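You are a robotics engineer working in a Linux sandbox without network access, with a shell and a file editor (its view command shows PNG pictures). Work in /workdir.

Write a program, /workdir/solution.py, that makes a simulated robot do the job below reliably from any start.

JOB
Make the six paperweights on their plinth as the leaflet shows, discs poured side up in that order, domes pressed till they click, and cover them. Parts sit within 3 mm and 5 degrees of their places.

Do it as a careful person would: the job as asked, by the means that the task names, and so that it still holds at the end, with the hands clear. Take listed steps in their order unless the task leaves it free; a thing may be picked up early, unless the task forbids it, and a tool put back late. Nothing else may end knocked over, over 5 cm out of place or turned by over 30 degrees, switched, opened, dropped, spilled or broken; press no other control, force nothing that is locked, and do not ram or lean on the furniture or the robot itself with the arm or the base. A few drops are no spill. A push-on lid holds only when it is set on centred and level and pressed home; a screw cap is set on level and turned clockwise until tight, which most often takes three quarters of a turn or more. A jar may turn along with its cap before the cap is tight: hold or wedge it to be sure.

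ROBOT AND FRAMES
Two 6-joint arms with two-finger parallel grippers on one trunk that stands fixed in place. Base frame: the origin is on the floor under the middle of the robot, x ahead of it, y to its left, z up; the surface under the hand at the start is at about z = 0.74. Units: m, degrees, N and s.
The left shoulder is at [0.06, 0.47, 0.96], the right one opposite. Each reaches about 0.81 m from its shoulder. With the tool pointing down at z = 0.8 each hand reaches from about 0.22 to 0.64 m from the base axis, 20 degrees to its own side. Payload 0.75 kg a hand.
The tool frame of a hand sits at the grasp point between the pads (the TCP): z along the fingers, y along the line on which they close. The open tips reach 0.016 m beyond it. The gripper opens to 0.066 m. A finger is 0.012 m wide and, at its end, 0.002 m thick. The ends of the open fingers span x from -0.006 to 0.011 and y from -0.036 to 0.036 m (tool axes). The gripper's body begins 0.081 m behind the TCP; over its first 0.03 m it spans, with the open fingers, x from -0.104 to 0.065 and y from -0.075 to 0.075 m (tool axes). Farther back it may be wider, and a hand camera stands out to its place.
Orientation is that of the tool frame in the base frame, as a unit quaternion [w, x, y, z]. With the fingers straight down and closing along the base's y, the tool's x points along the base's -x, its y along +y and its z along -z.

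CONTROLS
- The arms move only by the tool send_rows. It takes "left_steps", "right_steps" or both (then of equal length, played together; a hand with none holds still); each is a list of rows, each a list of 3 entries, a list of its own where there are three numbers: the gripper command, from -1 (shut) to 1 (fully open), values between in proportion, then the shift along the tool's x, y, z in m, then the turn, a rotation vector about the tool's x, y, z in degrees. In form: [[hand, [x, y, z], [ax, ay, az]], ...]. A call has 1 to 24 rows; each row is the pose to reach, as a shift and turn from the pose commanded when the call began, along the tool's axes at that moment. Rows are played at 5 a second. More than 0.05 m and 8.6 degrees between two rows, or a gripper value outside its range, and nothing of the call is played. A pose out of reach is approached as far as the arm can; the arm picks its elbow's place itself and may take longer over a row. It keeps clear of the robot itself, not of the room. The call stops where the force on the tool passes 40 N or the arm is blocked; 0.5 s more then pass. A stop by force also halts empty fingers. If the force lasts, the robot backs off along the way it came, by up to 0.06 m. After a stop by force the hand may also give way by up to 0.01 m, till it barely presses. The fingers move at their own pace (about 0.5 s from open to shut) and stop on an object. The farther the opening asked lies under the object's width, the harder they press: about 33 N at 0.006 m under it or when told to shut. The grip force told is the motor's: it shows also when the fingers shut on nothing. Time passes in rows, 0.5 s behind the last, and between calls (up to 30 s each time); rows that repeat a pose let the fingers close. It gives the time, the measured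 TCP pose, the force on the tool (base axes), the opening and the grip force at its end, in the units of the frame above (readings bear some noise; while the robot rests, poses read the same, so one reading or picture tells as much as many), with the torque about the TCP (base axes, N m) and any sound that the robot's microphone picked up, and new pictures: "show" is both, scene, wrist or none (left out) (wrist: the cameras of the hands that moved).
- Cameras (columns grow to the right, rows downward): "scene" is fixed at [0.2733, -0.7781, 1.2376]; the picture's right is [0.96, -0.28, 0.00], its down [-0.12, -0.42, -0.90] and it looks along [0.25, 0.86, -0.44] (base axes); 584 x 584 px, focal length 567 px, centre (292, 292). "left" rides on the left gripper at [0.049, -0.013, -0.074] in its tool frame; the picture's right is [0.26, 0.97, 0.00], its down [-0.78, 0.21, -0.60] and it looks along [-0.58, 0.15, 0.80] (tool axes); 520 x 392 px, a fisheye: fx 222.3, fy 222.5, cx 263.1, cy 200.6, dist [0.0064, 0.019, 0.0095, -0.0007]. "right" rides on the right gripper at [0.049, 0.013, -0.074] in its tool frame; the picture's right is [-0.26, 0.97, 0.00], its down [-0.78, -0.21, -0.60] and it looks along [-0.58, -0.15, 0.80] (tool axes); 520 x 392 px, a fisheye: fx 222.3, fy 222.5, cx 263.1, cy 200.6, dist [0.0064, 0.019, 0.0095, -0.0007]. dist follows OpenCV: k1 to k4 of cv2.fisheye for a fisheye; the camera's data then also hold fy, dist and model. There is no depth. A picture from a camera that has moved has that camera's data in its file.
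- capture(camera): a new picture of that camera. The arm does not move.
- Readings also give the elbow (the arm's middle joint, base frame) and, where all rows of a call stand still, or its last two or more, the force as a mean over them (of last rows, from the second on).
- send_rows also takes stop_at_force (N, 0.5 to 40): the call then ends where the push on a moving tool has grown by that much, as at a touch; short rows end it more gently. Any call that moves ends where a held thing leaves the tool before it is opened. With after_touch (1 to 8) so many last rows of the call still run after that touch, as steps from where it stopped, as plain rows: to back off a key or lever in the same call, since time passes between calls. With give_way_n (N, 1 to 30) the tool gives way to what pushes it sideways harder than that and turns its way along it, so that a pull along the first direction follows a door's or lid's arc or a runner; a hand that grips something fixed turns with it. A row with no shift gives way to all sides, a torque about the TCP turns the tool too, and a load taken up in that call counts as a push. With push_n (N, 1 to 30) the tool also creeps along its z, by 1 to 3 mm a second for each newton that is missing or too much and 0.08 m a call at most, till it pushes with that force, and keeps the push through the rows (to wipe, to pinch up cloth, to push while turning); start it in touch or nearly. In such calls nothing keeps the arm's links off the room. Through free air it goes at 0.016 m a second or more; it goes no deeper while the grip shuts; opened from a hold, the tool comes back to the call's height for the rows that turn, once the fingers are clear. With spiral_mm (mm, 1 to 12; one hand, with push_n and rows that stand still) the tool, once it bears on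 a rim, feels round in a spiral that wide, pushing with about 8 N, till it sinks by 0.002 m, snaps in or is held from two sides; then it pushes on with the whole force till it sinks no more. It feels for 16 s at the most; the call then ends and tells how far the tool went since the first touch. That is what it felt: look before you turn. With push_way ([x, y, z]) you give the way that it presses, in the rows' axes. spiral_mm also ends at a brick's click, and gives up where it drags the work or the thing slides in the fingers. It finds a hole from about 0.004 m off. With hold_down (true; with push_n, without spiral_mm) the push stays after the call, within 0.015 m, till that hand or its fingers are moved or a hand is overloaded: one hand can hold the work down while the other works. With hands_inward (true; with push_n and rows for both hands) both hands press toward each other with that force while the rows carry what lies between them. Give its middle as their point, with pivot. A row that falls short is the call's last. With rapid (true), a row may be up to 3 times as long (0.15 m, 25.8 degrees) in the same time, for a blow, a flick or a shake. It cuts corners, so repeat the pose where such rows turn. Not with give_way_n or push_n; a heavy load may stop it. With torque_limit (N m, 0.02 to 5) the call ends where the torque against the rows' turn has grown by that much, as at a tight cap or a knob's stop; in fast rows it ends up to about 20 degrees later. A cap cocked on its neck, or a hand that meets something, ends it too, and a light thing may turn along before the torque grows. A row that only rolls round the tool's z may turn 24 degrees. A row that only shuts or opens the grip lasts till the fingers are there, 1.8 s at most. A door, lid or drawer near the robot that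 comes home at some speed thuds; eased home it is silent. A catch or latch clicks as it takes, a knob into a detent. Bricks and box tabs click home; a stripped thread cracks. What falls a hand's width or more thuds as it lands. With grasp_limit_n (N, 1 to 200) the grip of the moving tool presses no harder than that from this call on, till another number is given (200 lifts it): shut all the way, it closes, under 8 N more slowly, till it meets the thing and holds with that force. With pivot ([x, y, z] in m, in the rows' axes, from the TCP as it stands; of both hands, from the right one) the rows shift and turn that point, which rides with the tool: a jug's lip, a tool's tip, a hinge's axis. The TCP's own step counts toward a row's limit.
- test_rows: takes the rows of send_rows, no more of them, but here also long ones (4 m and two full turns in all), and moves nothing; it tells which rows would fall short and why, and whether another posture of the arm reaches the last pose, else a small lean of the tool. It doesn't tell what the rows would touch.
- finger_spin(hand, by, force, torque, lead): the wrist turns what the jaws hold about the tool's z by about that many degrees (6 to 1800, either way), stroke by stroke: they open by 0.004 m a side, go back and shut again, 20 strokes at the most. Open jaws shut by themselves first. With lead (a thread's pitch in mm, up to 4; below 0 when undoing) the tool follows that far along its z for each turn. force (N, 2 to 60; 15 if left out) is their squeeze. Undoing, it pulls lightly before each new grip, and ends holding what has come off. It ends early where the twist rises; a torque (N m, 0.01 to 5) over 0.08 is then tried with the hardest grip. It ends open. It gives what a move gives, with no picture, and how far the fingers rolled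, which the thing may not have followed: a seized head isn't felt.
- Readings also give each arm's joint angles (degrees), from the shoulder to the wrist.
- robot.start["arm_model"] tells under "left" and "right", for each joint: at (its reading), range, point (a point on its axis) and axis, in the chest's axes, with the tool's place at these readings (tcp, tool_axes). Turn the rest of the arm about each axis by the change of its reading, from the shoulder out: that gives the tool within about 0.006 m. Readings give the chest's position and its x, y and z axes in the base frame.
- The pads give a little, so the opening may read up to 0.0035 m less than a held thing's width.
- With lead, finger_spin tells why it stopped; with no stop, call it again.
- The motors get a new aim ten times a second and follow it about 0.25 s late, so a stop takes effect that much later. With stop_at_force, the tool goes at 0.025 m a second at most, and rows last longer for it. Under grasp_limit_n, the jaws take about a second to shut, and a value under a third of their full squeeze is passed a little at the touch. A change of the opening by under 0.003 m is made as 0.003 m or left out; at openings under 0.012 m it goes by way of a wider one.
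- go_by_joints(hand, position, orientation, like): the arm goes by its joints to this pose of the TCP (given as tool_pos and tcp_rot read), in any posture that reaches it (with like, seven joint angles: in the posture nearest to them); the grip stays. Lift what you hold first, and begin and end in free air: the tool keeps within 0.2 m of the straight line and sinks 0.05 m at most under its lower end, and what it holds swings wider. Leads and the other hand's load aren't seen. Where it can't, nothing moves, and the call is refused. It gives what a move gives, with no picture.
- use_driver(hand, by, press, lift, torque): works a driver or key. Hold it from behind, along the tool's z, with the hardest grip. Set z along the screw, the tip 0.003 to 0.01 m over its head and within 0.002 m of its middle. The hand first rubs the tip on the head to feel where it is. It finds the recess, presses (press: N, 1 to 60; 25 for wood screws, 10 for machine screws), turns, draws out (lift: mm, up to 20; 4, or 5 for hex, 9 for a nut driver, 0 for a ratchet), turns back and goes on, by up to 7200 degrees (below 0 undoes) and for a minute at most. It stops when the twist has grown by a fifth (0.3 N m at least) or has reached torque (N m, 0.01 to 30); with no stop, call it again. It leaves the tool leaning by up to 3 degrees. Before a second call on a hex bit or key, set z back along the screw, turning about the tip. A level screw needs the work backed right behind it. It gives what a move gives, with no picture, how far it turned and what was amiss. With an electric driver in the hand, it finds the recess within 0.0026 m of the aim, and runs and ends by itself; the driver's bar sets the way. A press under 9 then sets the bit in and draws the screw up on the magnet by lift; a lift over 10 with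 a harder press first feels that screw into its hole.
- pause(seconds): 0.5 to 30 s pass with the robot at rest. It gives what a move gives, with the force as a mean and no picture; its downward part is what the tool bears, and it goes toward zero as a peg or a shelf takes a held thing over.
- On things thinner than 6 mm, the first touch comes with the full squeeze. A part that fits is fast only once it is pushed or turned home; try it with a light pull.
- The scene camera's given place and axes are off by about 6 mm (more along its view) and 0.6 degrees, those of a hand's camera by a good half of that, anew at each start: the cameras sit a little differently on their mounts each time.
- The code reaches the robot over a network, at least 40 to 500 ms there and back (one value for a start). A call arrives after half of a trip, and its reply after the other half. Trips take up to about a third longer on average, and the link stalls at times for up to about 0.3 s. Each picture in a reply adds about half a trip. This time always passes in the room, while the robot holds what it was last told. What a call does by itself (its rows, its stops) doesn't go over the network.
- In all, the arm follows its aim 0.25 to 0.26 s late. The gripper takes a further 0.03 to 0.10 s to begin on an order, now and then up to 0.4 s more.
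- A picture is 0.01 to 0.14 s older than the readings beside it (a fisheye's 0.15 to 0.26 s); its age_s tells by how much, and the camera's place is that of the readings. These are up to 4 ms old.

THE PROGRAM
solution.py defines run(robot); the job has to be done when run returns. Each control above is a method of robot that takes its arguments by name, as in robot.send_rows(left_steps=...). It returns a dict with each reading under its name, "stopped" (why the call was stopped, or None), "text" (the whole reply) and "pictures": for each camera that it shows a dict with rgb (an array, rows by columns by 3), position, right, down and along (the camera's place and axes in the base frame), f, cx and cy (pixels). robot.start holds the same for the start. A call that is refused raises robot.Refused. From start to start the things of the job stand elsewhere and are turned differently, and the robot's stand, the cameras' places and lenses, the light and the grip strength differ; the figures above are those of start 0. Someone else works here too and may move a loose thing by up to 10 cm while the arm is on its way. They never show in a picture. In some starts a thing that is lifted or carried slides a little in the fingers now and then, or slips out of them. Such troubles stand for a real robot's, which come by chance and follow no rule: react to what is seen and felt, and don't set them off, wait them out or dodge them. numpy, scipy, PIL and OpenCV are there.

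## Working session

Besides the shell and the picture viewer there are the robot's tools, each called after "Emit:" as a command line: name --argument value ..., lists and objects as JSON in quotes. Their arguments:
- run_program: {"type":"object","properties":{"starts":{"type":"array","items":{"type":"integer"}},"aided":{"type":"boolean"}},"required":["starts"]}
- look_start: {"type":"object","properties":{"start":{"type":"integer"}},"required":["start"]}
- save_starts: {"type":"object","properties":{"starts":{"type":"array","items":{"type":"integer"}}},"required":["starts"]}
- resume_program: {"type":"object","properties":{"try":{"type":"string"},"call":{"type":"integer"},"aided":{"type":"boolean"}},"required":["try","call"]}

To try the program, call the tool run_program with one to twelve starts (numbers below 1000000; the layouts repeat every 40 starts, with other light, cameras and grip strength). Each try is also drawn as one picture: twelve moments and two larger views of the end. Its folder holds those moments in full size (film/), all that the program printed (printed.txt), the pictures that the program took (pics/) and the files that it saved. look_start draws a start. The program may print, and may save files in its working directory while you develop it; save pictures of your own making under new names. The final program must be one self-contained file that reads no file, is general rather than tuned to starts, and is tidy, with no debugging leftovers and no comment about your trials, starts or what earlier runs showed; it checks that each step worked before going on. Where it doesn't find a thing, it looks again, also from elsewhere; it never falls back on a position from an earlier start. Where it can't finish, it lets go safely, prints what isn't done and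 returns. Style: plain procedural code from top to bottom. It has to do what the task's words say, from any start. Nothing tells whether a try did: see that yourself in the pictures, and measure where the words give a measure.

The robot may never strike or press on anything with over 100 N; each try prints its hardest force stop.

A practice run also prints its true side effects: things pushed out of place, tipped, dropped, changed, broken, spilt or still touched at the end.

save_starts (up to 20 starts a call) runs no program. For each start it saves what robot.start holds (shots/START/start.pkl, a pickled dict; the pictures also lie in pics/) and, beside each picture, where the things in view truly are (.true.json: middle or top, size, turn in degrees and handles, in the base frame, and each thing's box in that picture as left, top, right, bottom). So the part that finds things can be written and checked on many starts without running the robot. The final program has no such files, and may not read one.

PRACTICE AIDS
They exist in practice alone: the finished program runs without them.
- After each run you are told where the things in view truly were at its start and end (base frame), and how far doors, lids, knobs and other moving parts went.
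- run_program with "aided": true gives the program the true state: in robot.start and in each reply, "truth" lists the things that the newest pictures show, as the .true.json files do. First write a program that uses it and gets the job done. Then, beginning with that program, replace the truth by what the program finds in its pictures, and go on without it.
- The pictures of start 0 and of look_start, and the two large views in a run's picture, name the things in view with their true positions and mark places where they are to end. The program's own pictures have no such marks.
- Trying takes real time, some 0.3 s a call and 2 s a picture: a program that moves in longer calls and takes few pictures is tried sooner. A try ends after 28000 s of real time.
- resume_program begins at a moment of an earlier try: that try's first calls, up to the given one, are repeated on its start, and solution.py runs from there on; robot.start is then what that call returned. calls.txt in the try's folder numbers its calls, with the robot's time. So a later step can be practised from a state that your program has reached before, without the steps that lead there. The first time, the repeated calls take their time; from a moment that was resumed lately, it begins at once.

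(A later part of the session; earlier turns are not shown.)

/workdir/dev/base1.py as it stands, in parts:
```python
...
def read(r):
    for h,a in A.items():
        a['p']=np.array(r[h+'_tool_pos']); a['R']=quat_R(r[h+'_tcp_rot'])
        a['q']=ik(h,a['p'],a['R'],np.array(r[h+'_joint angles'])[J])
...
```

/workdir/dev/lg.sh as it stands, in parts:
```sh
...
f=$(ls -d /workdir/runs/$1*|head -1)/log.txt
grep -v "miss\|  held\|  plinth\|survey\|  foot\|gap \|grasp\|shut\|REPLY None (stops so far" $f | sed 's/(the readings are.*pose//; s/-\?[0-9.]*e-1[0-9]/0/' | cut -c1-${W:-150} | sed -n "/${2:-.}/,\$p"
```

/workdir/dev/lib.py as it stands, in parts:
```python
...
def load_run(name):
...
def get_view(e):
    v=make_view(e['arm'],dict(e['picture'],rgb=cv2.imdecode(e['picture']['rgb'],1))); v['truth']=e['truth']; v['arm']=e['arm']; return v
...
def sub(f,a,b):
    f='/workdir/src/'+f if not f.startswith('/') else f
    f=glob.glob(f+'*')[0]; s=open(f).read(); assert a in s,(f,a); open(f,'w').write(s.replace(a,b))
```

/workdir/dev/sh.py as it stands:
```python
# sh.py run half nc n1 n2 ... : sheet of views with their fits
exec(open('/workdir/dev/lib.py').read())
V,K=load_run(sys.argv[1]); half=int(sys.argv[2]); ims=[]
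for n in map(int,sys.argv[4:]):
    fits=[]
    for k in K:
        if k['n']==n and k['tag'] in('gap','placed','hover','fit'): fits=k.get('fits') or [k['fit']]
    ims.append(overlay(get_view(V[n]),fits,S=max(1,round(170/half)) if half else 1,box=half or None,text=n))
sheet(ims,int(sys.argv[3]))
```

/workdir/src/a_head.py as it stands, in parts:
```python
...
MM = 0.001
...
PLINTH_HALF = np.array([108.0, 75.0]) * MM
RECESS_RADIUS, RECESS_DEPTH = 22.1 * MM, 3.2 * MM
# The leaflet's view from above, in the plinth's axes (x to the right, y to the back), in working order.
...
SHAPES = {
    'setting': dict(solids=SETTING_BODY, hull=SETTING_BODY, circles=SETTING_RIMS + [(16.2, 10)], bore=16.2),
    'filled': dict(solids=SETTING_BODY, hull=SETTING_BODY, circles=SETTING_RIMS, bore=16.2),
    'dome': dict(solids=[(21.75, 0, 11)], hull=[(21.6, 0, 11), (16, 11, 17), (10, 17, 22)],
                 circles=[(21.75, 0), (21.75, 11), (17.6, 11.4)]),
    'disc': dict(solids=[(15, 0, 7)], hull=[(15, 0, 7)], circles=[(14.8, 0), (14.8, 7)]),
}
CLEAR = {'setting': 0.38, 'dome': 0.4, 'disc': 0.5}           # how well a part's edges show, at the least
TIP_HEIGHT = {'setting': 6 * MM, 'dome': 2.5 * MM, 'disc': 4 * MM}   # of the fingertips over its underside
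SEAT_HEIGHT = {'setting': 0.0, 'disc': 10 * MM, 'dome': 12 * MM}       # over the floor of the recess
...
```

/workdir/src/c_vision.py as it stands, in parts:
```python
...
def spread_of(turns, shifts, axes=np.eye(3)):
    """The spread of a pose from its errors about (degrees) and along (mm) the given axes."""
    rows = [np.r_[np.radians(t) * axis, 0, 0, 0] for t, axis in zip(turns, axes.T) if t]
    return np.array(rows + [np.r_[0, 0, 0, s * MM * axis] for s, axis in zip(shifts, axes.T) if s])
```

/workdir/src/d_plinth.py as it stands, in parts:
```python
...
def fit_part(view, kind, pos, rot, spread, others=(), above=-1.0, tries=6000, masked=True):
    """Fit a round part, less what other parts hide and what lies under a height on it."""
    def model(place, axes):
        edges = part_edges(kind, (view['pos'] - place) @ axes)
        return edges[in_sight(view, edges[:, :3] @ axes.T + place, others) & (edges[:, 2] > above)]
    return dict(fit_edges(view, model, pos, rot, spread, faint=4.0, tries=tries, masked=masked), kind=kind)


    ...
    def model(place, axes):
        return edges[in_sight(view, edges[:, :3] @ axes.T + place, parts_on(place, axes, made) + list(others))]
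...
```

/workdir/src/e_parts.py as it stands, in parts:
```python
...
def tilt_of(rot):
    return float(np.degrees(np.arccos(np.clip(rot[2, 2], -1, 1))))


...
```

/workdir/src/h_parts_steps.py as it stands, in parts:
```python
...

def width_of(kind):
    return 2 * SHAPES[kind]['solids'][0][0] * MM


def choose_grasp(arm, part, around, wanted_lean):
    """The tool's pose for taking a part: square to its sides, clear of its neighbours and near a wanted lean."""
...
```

```bash
cd /workdir; grep -v "miss\|survey\|  plinth\|grasp" runs/016_start3/log.txt | sed 's/(the readings are.*pose//' | cut -c1-165 | head -130
```

```text
c382 v1 hover dome 0.543 100 [1.98 0.12 0.22] [516.3 407.3 741.9] tilt 17.0 (-7.74e-16 -0)
c383 v2 hover dome 0.526 111 [-0.36 -1.89 1.75] [516.0 405.4 743.6] tilt 19.6 (-15.0 16.2)
c384 v3 hover dome 0.605 110 [-0.11 -0.34 -0.22] [515.9 405.1 743.4] tilt 19.7 (-30.0 16.2)
c387 v3 shut [-1.79 0.30 -0.72] 42.8 plan [4.94 -0.23 19.2]
c389 v4    held 0.616 110 [3.60 0.73 19.2] tilt [1.58 11.1 -0.46]
c389 v4 gap dome yellow [-1.84 0.31 24.3]
c390 v4 START ([-4.59 0.90 12.2] 9.6) (-0.292 8.7)
c391 v4 STEP (-3 4) ([-2.24 0.86 2.91] 9.7) (-4.5 9.4 2.9)
c391 v5    held 0.574 110 [3.68 0.59 19.2] tilt [0.51 10.1 -0.36]
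c391 v5 gap dome yellow [-2.42 0.69 2.76]
c392 v5 STEP (-3 1) ([-0.44 0.42 1.66] 10.5) (-4.2 8.1 4.4)
c392 v6    held 0.578 110 [3.38 0.62 19.5] tilt [0.33 10.8 -0.36]
c392 v6 gap dome yellow [-0.15 0.44 1.39]
c393 v6 STEP (0 0) ([2.15 0.19 1.28] 11.3) (-5.3 9.9 5.9)
c393 v7    held 0.552 110 [3.64 0.61 19.2] tilt [0.44 9.55 -0.35]
c393 v7 gap dome yellow [1.78 0.40 1.32]
c394 v7 STEP (3 -1) ([2.51 -0.14 -0.68] 9.7) (-2.1 4.3 9.8)
c394 v8    held 0.549 111 [4.16 0.79 19.2] tilt [0.83 1.64 -0.19]
c394 v8 gap dome yellow [2.02 0.19 -0.99]
c395 v8 STEP (6 -2) ([3.21 0.31 -1.50] 2.2) (-6.5 12.6 14.0)
c395 v9    held 0.548 111 [4.80 0.75 18.7] tilt [0.27 0.37 -0.06]
c395 v9 gap dome yellow [2.38 0.31 -1.56]
c398 v10 SEE released 0.757 0.642 [0.87 0.10 -1.22] [0.33 1.09 0.00]
c402 v11 TOUCH [2.12 0.05 25.0] (-3.7 7.7 10.1)
c403 v11 PRESS 4 [2.59 0.05 24.6] [0.05 0.03 0.03 -0.13 -0.20 -0.11] (-1.9 3.5 15.3)
c404 v11 REPLY None (heard: snap) (-1.1 2.6 20.7)
c404 v11 PRESS 8 [2.07 0.24 23.7] [0.04 0.14 0.04 -0.15 -0.17 -0.15] (-1.1 2.6 20.7)
c405 v11 PRESS 12 [1.97 0.37 23.6] [0.09 0.15 0.05 -0.33 -0.16 0.00] (-4.0 8.2 22.0)
c406 v11 PRESS 16 [2.07 0.34 23.4] [0.14 0.18 0.04 -0.45 -0.18 0.08] (-2.9 4.4 27.9)
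c407 v11 PRESS 20 [1.95 0.35 23.4] [0.17 0.20 0.01 -0.53 -0.11 0.10] (-4.9 10.4 30.8)
c408 v11 PRESS 24 [2.00 0.39 23.3] [0.25 0.21 0.00 -0.75 -0.13 0.08] (-2.0 2.3 35.1)
c409 v11 PRESS 28 [2.05 0.41 23.3] [0.29 0.23 -0.01 -0.86 -0.12 0.06] (-1.6 1.1 39.3)
c410 v12 EASED [2.11 0.38 23.9]
c412 v13 SEE pressed 0.753 0.648 [0.67 0.13 -1.83] [-1.01 0.14 0.00]
c414 v15 hover dome 0.637 111 [0.34 -0.95 3.42] [620.9 385.4 743.3] tilt 0.379 (2.7e-15 -0)
c421 v15 shut [-0.52 2.80 -1.80] 42.2 plan [3.37 -2.69 20.3]
c423 v16    held 0.572 110 [3.24 0.53 19.5] tilt [-0.05 -0.62 -0.00]
c423 v16 gap dome blue [-3.69 -0.80 17.4]
c427 v16 START ([0.79 0.72 14.2] 1.3) (-0.513 -1.2)
c428 v16 STEP (0 5) ([0.13 -0.10 1.87] 1.4) (-1.7 3.9 3.6)
c428 v17    held 0.586 110 [3.30 0.54 19.4] tilt [1.03 -0.86 0.01]
c428 v17 gap dome blue [0.36 0.09 2.49]
c429 v17 STEP (0 2) ([0.05 -0.07 1.34] 1.3) (-2.2 3.0 3.5)
c429 v18    held 0.557 110 [3.47 0.47 19.2] tilt [1.04 -1.17 -0.00]
c429 v18 gap dome blue [-0.18 0.02 1.58]
c430 v18 STEP (0 -1) ([0.84 -0.08 -0.72] 1.4) (-1.8 3.6 8.1)
c430 v19    held 0.559 110 [3.36 0.45 19.4] tilt [0.90 -0.51 0.01]
c430 v19 gap dome blue [0.84 0.04 -1.16]
c431 v19 STEP (0 -4) ([1.52 -0.02 -1.16] 1.0) (0 0.4 10.2)
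c431 v20    held 0.549 110 [3.33 0.47 19.3] tilt [0.97 -0.45 0.01]
c431 v20 gap dome blue [1.26 0.10 -1.09]
c434 v21 SEE released 0.684 0.681 [-0.39 0.40 -1.23] [-0.04 0.66 0.00]
c438 v22 TOUCH [1.95 0.27 24.7] (-1.9 4.2 9.5)
c439 v22 PRESS 4 [2.03 0.45 24.5] [0.14 0.04 -0.03 -0.42 -0.01 0.08] (-6.3 12.2 12.5)
c440 v22 REPLY None (heard: snap) (-4.8 11.0 15.6)
c440 v22 PRESS 8 [1.64 0.28 23.6] [0.19 0.18 -0.11 -0.51 0.11 -0.00] (-4.8 11.0 15.6)
c441 v22 PRESS 12 [1.41 0.24 23.5] [0.18 0.20 -0.13 -0.48 0.19 0.01] (-4.8 9.7 18.9)
c442 v22 PRESS 16 [1.74 0.22 23.3] [0.27 0.23 -0.14 -0.70 0.10 0.11] (-3.4 4.0 24.5)
c443 v22 PRESS 20 [1.58 0.16 23.2] [0.27 0.24 -0.13 -0.68 0.12 0.11] (-0.2 -1.6 30.5)
c444 v22 PRESS 24 [1.74 0.40 22.8] [0.29 0.27 -0.11 -0.82 0.02 0.11] (0.1 -2.0 34.4)
c445 v22 PRESS 28 [1.59 0.45 22.8] [0.34 0.28 -0.13 -0.96 0.09 0.09] (-2.6 1.8 36.3)
c446 v23 EASED [1.62 0.30 23.7]
c448 v24 SEE pressed 0.682 0.669 [0.12 0.46 -1.60] [0.47 -0.02 0.00]
c450 v26 hover dome 0.605 111 [1.62 -0.41 0.91] [622.9 310.5 744.0] tilt 0.415 (-5.44e-16 2.0)
c457 v26 shut [-0.58 -0.29 -1.53] 42.6 plan [3.66 0.39 20.2]
c459 v27    held 0.596 110 [4.21 0.42 19.2] tilt [-0.29 10.4 0.03]
c459 v27 gap dome teal [-3.67 1.13 24.8]
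c461 v27 START ([-1.15 0.78 15.1] 10.1) (-0.627 11.3)
c462 v27 STEP (-3 4) ([-3.38 0.16 3.10] 9.3) (-2.6 5.2 3.3)
c462 v28    held 0.582 110 [4.12 0.52 19.6] tilt [1.11 9.08 -0.02]
c462 v28 gap dome teal [-3.25 0.37 2.71]
c463 v28 STEP (-3 1) ([-1.93 -0.18 2.11] 9.4) (-4.7 8.1 6.6)
c463 v29    held 0.539 110 [4.27 0.48 19.5] tilt [0.84 9.01 0.03]
c463 v29 gap dome teal [-2.32 -0.36 2.06]
c464 v29 STEP (0 0) ([0.19 0.63 2.01] 9.4) (-3.8 5.8 7.3)
c464 v30    held 0.539 111 [4.32 0.45 19.4] tilt [0.96 8.81 0.03]
c464 v30 gap dome teal [-0.09 0.39 1.93]
c465 v30 STEP (3 -1) ([2.56 0.62 -0.12] 9.3) (-3.2 5.8 9.2)
c465 v31    held 0.516 111 [3.98 0.72 20.3] tilt [1.59 3.26 -0.24]
c465 v31 gap dome teal [2.79 0.94 -0.72]
c466 v31 STEP (6 -2) ([3.56 1.25 -1.03] 3.6) (-2.5 4.9 10.6)
c466 v32    held 0.532 111 [4.18 0.70 20.1] tilt [1.81 2.06 -0.33]
c466 v32 gap dome teal [2.97 1.10 -0.80]
c469 v33 SEE released 0.658 0.635 [1.17 1.21 -0.53] [0.19 1.14 0.00]
c474 v34 TOUCH [3.25 2.09 24.9] (-8.6 12.0 11.4)
c475 v34 PRESS 4 [3.66 2.37 24.5] [-0.03 0.04 -0.01 -0.01 -0.13 -0.08] (-5.0 7.1 15.0)
c476 v34 REPLY None (heard: snap) (-6.3 9.2 19.9)
c476 v34 PRESS 8 [3.45 2.65 23.4] [0.00 0.17 0.01 -0.18 -0.20 0.19] (-6.3 9.2 19.9)
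c477 v34 PRESS 12 [3.49 2.78 23.3] [0.01 0.21 -0.05 -0.22 -0.14 0.10] (-4.7 7.5 21.9)
c478 v34 PRESS 16 [3.46 2.97 23.2] [0.00 0.22 -0.05 -0.27 -0.15 0.04] (-5.7 7.8 25.6)
c479 v34 PRESS 20 [3.55 2.94 23.1] [0.12 0.26 -0.10 -0.57 -0.11 0.11] (-2.0 -0.5 30.6)
c480 v34 PRESS 24 [3.57 2.93 23.0] [0.17 0.24 -0.03 -0.70 -0.21 0.21] (-2.1 1.9 34.4)
c481 v34 REPLY stopped in row 4 (left hand): the force on the tool passed its limit at 42 N  is now the measured one) (-0.3 0.7 1.1)
c481 v34 PRESS 28 [3.77 -0.55 24.2] [0.54 0.07 -0.00 -0.60 -0.19 0.09] (-0.3 0.7 1.1)
c482 v35 EASED [3.80 1.73 24.1]
c484 v36 SEE pressed 0.651 0.611 [1.91 2.00 -1.64] [0.04 0.47 0.00]
```

```bash
cd /workdir
python3 dev/sh.py 016 60 4 10 13 24 36 15 26 16 20
```

```text
(no output)
```

View /workdir/v/a.png

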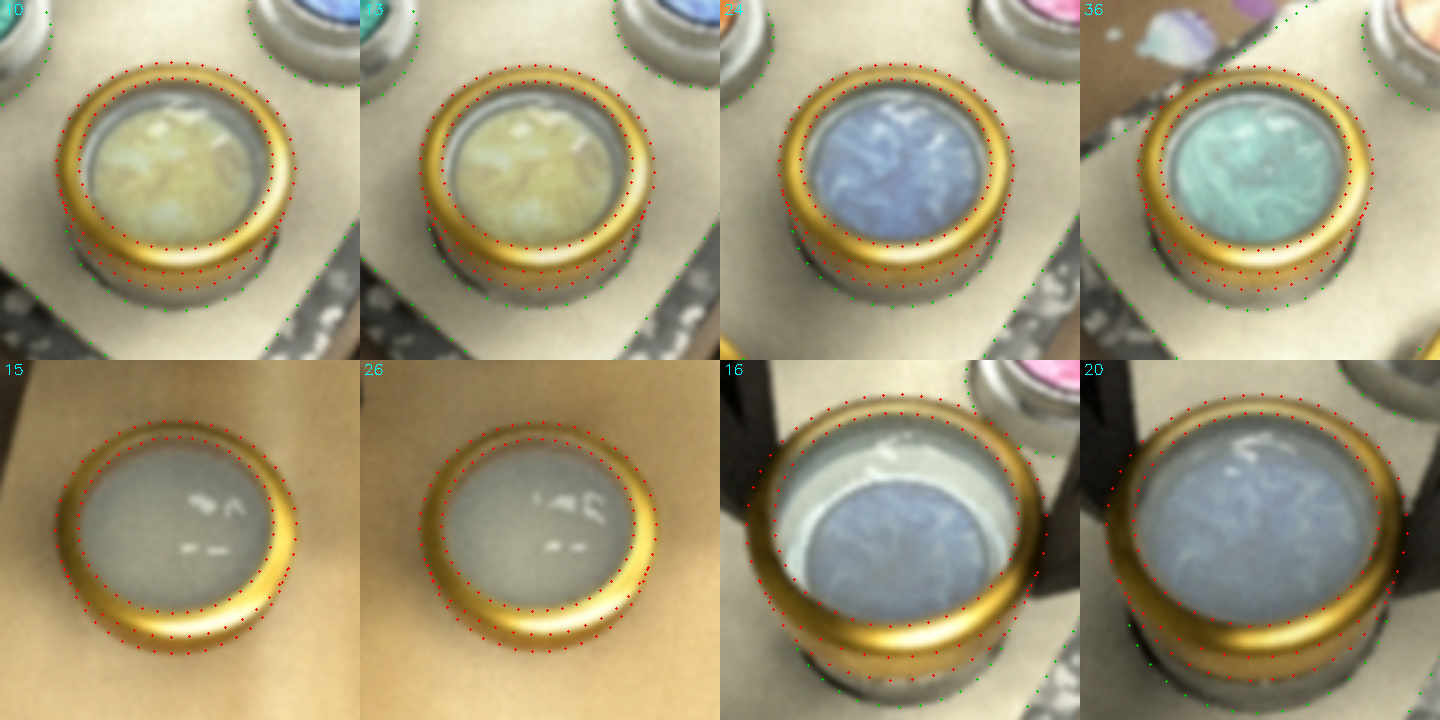

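```bash
cd /workdir; cat > dev/t8.py <<'E'
exec(open('/workdir/dev/lib.py').read())
V,K=load_run('016'); C=[]
F={k['n']:k for k in K if k['tag'] in('gap','fit','hover')}
for n,dz in ((13,0),(24,0),(36,0),(10,1),(21,1),(33,1),(9,1),(19,1),(20,1),(15,None),(26,None)):
    v=get_view(V[n]); k=F[n]
    f=k['fit'] if dz is None else k['fits'][0]
    z=0.7474 if dz is None else k['fits'][1]['pos'][2]+(12-3.4+dz)*MM
    s=f['pos']-v['pos']; C.append((n,v,v['pos']+s*(z-v['pos'][2])/s[2],k['tag']!='gap'))
def setp(p): SHAPES['dome'].update(solids=[(p[0],0,p[2])],circles=[(p[0],0),(p[1],p[2]),(p[3],p[4])])
def score(p):
    setp(p); return np.mean([fit_part(v,'dome',pos,np.eye(3),spread_of([.5,.5,0],[.6,.6,0]),tries=800,masked=m)['quality'] for n,v,pos,m in C])
p=np.array([21.3,21.1,10.5,17.2,11.]); best=score(p); rng=np.random.default_rng(0); t=time.time()
while time.time()-t<150:
    q=p+rng.standard_normal(5)*[.15,.15,.4,.15,.4]*(rng.random(5)<.5); s=score(q)
    if s>best: p,best=q,s
print(p,best); setp(p)
for n,v,pos,m in C:
    f=fit_part(v,'dome',pos,np.eye(3),spread_of([4,4,0],[2,2,3]),tries=16000,masked=m); print(n,'%.2f'%f['quality'],(f['pos']-pos)/MM,'%.1f'%tilt_of(f['rot']))
E
python3 dev/t8.py
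```

```text
[21.23 21.39 10.52 17.33 11.07] 0.5990691543796216
13 0.65 [-0.33  0.34  1.21] 0.1
24 0.69 [-0.06  0.15  0.49] 0.1
36 0.62 [-0.25  0.18  0.64] 0.3
10 0.66 [-0.19  0.12  0.37] 0.7
21 0.69 [-0.19  0.27  0.63] 0.4
33 0.64 [-0.1   0.03  0.17] 0.8
9 0.56 [ 0.17 -0.2  -0.38] 0.2
19 0.58 [ 0.04 -0.01  0.15] 1.4
20 0.57 [ 0.12 -0.17 -0.19] 0.7
15 0.64 [ 0.4  0.  -1.3] 1.8
26 0.60 [ 0.26 -0.24 -0.75] 1.6
```

```bash
cd /workdir; cat > /tmp/e.py <<'E'
exec(open('/workdir/dev/lib.py').read())
s=open('/workdir/src/a_head.py').read()
a=s.index("    'dome': dict("); b=s.index("    'disc': dict(")
s=s[:a]+"""    'dome': dict(solids=[(21.25, 0, 10.5)], hull=[(21.5, 0, 11), (16, 11, 17), (10, 17, 22)],
                 circles=[(21.25, 0), (21.4, 10.5), (17.35, 11.05)]),
"""+s[b:]
s=s.replace("CLEAR = {","WIDTH = {'setting': 42 * MM, 'dome': 44 * MM, 'disc': 30 * MM}\nCLEAR = {").replace("'dome': 2.5 * MM","'dome': 3.5 * MM").replace("22.1 * MM, 3.2 * MM","22.1 * MM, 3.4 * MM")
open('/workdir/src/a_head.py','w').write(s)
s=open('/workdir/src/h_parts_steps.py').read()
import re
s=s.replace('''def width_of(kind):
    return 2 * SHAPES[kind]['solids'][0][0] * MM


''','')
s=re.sub(r"width_of\(([^()]*)\)",r"WIDTH[\1]",s)
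open('/workdir/src/h_parts_steps.py','w').write(s)
E
python3 /tmp/e.py; ls runs/007_start6/pics | grep right | grep png | head -20; ls runs/011_start3/pics | tail -8; python3 - <<'E'
import cv2,glob,numpy as np
fs=[glob.glob('/workdir/runs/007_start6/pics/%03d_*right*.png'%n) for n in range(0,40)]
fs=[f[0] for f in fs if f][-7:]+glob.glob('/workdir/runs/011_start3/pics/08[23]*.png')
print(fs)
ims=[cv2.imread(f)[::-1,::-1] for f in fs][:9]
while len(ims)%3: ims.append(ims[0]*0)
cv2.imwrite('/workdir/v/a.png',np.vstack([np.hstack(ims[i:i+3]) for i in range(0,len(ims),3)]))
E
```

```text
000_right.png
005_right.png
006_right.png
008_right.png
009_right.png
010_right.png
012_right.png
013_right.png
014_right.png
016_right.png
017_right.png
018_right.png
078_left.json
078_left.png
079_left.json
079_left.png
082_right.json
082_right.png
083_right.json
083_right.png
['/workdir/runs/007_start6/pics/010_right.png', '/workdir/runs/007_start6/pics/012_right.png', '/workdir/runs/007_start6/pics/013_right.png', '/workdir/runs/007_start6/pics/014_right.png', '/workdir/runs/007_start6/pics/016_right.png', '/workdir/runs/007_start6/pics/017_right.png', '/workdir/runs/007_start6/pics/018_right.png', '/workdir/runs/011_start3/pics/082_right.png', '/workdir/runs/011_start3/pics/083_right.png']
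```

View /workdir/v/a.png

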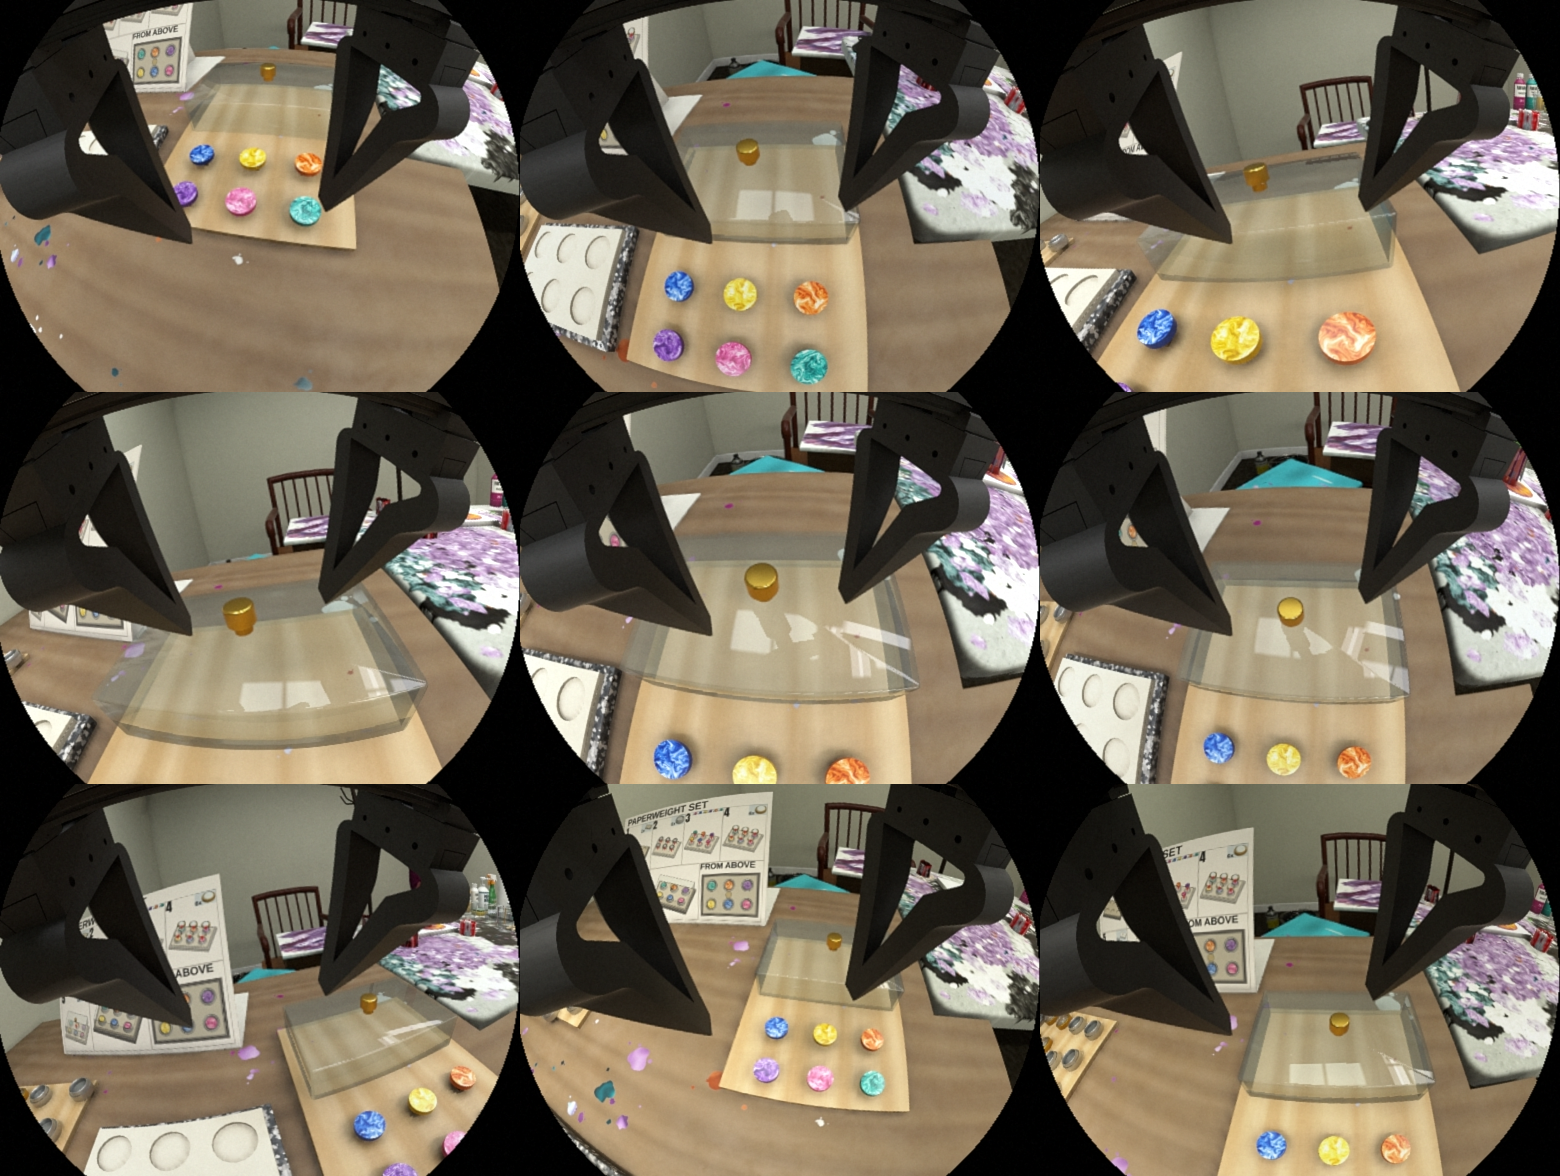

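```bash
cd /workdir; cat src/h_parts_steps.py | sed -n 1,125p
```

```text
# ---------------------------------------------------------------- steps 2 to 4: taking a part

def levelling(axis):
    """The least rotation that sets an axis upright."""
    return turn(unit(np.cross(axis, UP)) * np.arccos(np.clip(axis[2], -1, 1)))


def find_part(robot, arm, job, kind, name):
    """Look for a loose part, first where it was last seen. Gives it, and the places of the things around it."""
    side = np.sign(arm['base'][1])
    spots = [(x, side * y) for x, y in SEARCH_SPOTS[kind] + [(0.4, 0.3), (0.42, 0.1), (0.6, 0.08), (0.3, 0.1)]]
    placed = [part['pos'] for part in parts_on(*arm['plinth'], job['made'])]
    for spot in ([job.pop('last seen')] if 'last seen' in job else []) + spots:
        view = look_at(robot, arm, at_height(spot, BOARD_Z), 0.26, lean=8.0, ahead=0.0)
        parts, around = find_parts(view, spot, (0.2, 0.2), kind)
        note('survey', name, [(p['name'], p['pos'] / MM, p['quality']) for p in parts])  #DBG
        for part in parts:
            part['misses'] = sum(flat_distance(part['pos'], pos) < 0.015 for pos in 2 * placed + job['mistaken'])
            part['cost'] = -part['quality'] + (kind != 'disc') * 2 * flat_distance(part['pos'], arm['base'])
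        parts = [part for part in parts if part['name'] == name and part['misses'] < 2]
        if parts:
            part = min(parts, key=lambda part: (part['misses'], part['cost']))
            return dict(part, rot=np.eye(3)), [pos for pos in around if flat_distance(pos, part['pos']) > 0.025]
    raise Failed(f'no loose {name} {"disc " * (kind == "disc")}was found')


def choose_grasp(arm, part, around, wanted_lean):
    """The tool's pose for taking a part: square to its sides, clear of its neighbours and near a wanted lean."""
    tilt, options = levelling(part['rot'][:, 2]).T, []
    for roll in range(-90, 91, 15):
        for lean in range(-20, 45, 2):
            rot = tilt @ gripping(arm, part['pos'], roll, lean)
            height = TIP_HEIGHT[part['kind']] + (3.5 * np.cos(np.radians(lean)) + 4.5 * abs(np.sin(np.radians(lean)))) * MM
            pos = part['pos'] + tilt[:, 2] * height - rot @ [PAD_X, 0, TIP - 3.5 * MM]
            tips = [pos + rot @ [PAD_X, side * (WIDTH[part['kind']] / 2 + 10 * MM), TIP] for side in (-1, 1)]
            if can_reach(arm, pos + 4 * MM * outward(arm, pos), rot, 18.0):
                crowding = sum(max(0, 0.033 - flat_distance(tip, other)) for tip in tips for other in around) / MM
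                banking = abs(tips[0][2] - tips[1][2]) / MM
                options.append((abs(lean - wanted_lean) + 0.06 * abs(roll) + 3 * crowding + 1.5 * banking, pos, rot))
    if not options:
        raise Failed(f'a {part["kind"]} is out of reach')
    return min(options, key=lambda option: option[0])[1:]


def take(robot, arm, job, part, around, wanted_lean):
    """Measure a part from close by, grip it by its sides and lift it."""
    kind, name = part['kind'], part['name']
    for _ in range(4):
        pos, rot = choose_grasp(arm, part, around, wanted_lean)
        view = view_of(robot, arm, travel(robot, arm, pos + 0.03 * part['rot'][:, 2], rot, 1.0, look=True, height=0.83))
        fit = measure_part(view, kind, part['pos'], part['doubt'], tries=12000)
        note('hover', fit['name'], fit['quality'], fit['count'], (fit['pos'] - part['pos']) / MM, fit['pos'] / MM, 'tilt', tilt_of(fit['rot']), attitude(arm, pos, rot))  #DBG
        keep('hover', fit=fit)  #DBG
        if not is_clear(fit) or fit['name'] != name:
            job['mistaken'].append(part['pos'])
            raise Setback(f'the {kind} is not where it was seen')
        fit['rot'] = fit['rot'] if tilt_of(fit['rot']) > 5 else np.eye(3)
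        settled = np.linalg.norm(fit['pos'] - part['pos']) < 8 * MM and tilt_of(part['rot'].T @ fit['rot']) < 5
        pos, part = pos + fit['pos'] - part['pos'], dict(fit, doubt=fit['doubt'] / 2)
        if settled:
            break
    job['last seen'] = part['pos']
    move(robot, arm, [(pos + 9 * MM * part['rot'][:, 2], rot)], grip_for(WIDTH[kind] + 14 * MM), stride=0.012)
    settle(robot, arm, np.zeros(3), pos, (2.0, 2.5, 1.0 if kind == 'disc' else 1.5))
    note('grasp', rot.T @ (tool_pose(arm)[0] - pos) / MM)  #DBG
    set_opening(robot, arm, 0.0)
    now, axes = tool_pose(arm)
    note('shut', axes.T @ (now - pos) / MM, arm['opening'] / MM, 'plan', axes.T @ (part['pos'] - now) / MM)  #DBG
    if not -4.5 * MM < arm['opening'] - WIDTH[kind] < 2 * MM:
        raise Setback(f'the {kind} was not gripped')
    arm['held'] = dict(kind=kind, pos=axes.T @ (part['pos'] - now) * [1, 0, 1], rot=axes.T @ part['rot'], width=arm['opening'])
    move(robot, arm, [(at_height(now, max(now[2] + 0.03, 0.81)), axes)], stride=0.015)


def held_pose(arm):
    pos, rot = tool_pose(arm)
    return pos + rot @ arm['held']['pos'], rot @ arm['held']['rot']


def carrying_pose(arm, point, tipping):
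    """The tool's pose that holds the middle of the part's underside at a point, its near edge tipped down."""
    rot = gripping(arm, point)
    rot = turn(np.radians(tipping) * np.cross(outward(arm, point), UP)) @ levelling(rot @ arm['held']['rot'][:, 2]) @ rot
    return point - rot @ arm['held']['pos'], rot


def let_go(robot, arm, rise=0.035, look=False):
    """Open the fingers a little, so as to clear the neighbours, and draw them up."""
    opening, arm['held'] = min(arm['opening'] + 10 * MM, FULL_OPENING), None
    set_opening(robot, arm, opening)
    pos, rot = tool_pose(arm)
    reply = move(robot, arm, [(pos + 0.014 * UP, rot), (pos + rise * UP, rot)], stride=0.012)
    return set_opening(robot, arm, FULL_OPENING, look) if look else reply


def put_aside(robot, arm, job):
    """Set the held part down on the bare table near the arm, from where it can be taken with a better grip."""
    held, spot = arm['held'], np.array([0.335, np.sign(arm['base'][1]) * 0.215, TABLE_Z])
    lean = min((lean for lean in range(-10, 30) if can_reach(arm, spot + 0.02 * UP, gripping(arm, spot, 0, lean), 17.0)),
               key=lambda lean: tilt_of(gripping(arm, spot, 0, lean) @ held['rot']))
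    rot = gripping(arm, spot, 0, lean)
    rim = WIDTH[held['kind']] / 2 * np.sin(np.radians(tilt_of(rot @ held['rot'])))
    pos = spot + rim * UP - rot @ held['pos']
    travel(robot, arm, pos + 0.012 * UP, rot, height=0.835)
    ease(robot, arm, np.zeros(3), pos - MM * UP, push=0 * UP)
    let_go(robot, arm)
    job['last seen'] = spot


# ---------------------------------------------------------------- steps 2 to 4: placing it

def seat_of(arm, job, kind, colour):
    """Where the middle of a part's underside belongs."""
    pos, rot = arm['plinth']
    return pos + rot @ job['feet'].get(colour, slot_centre(colour)) + (SEAT_HEIGHT[kind] - RECESS_DEPTH) * UP


def refit_plinth(view, arm, job, others=()):
    """Correct the plinth's pose, as this arm knows it, by a picture from close by."""
    fit = fit_plinth(view, *arm['plinth'], spread_of([0.5, 0.5, 0.8], [2.5, 2.5, 1.5]), job['made'], others)
    note('   plinth', fit['quality'], fit['count'], (fit['pos'] - arm['plinth'][0]) / MM, 'tilt', tilt_of(fit['rot']))  #DBG
    if fit['quality'] < 0.42 or fit['count'] < 40:
        raise PlinthMoved('the plinth is not where it was seen')
```

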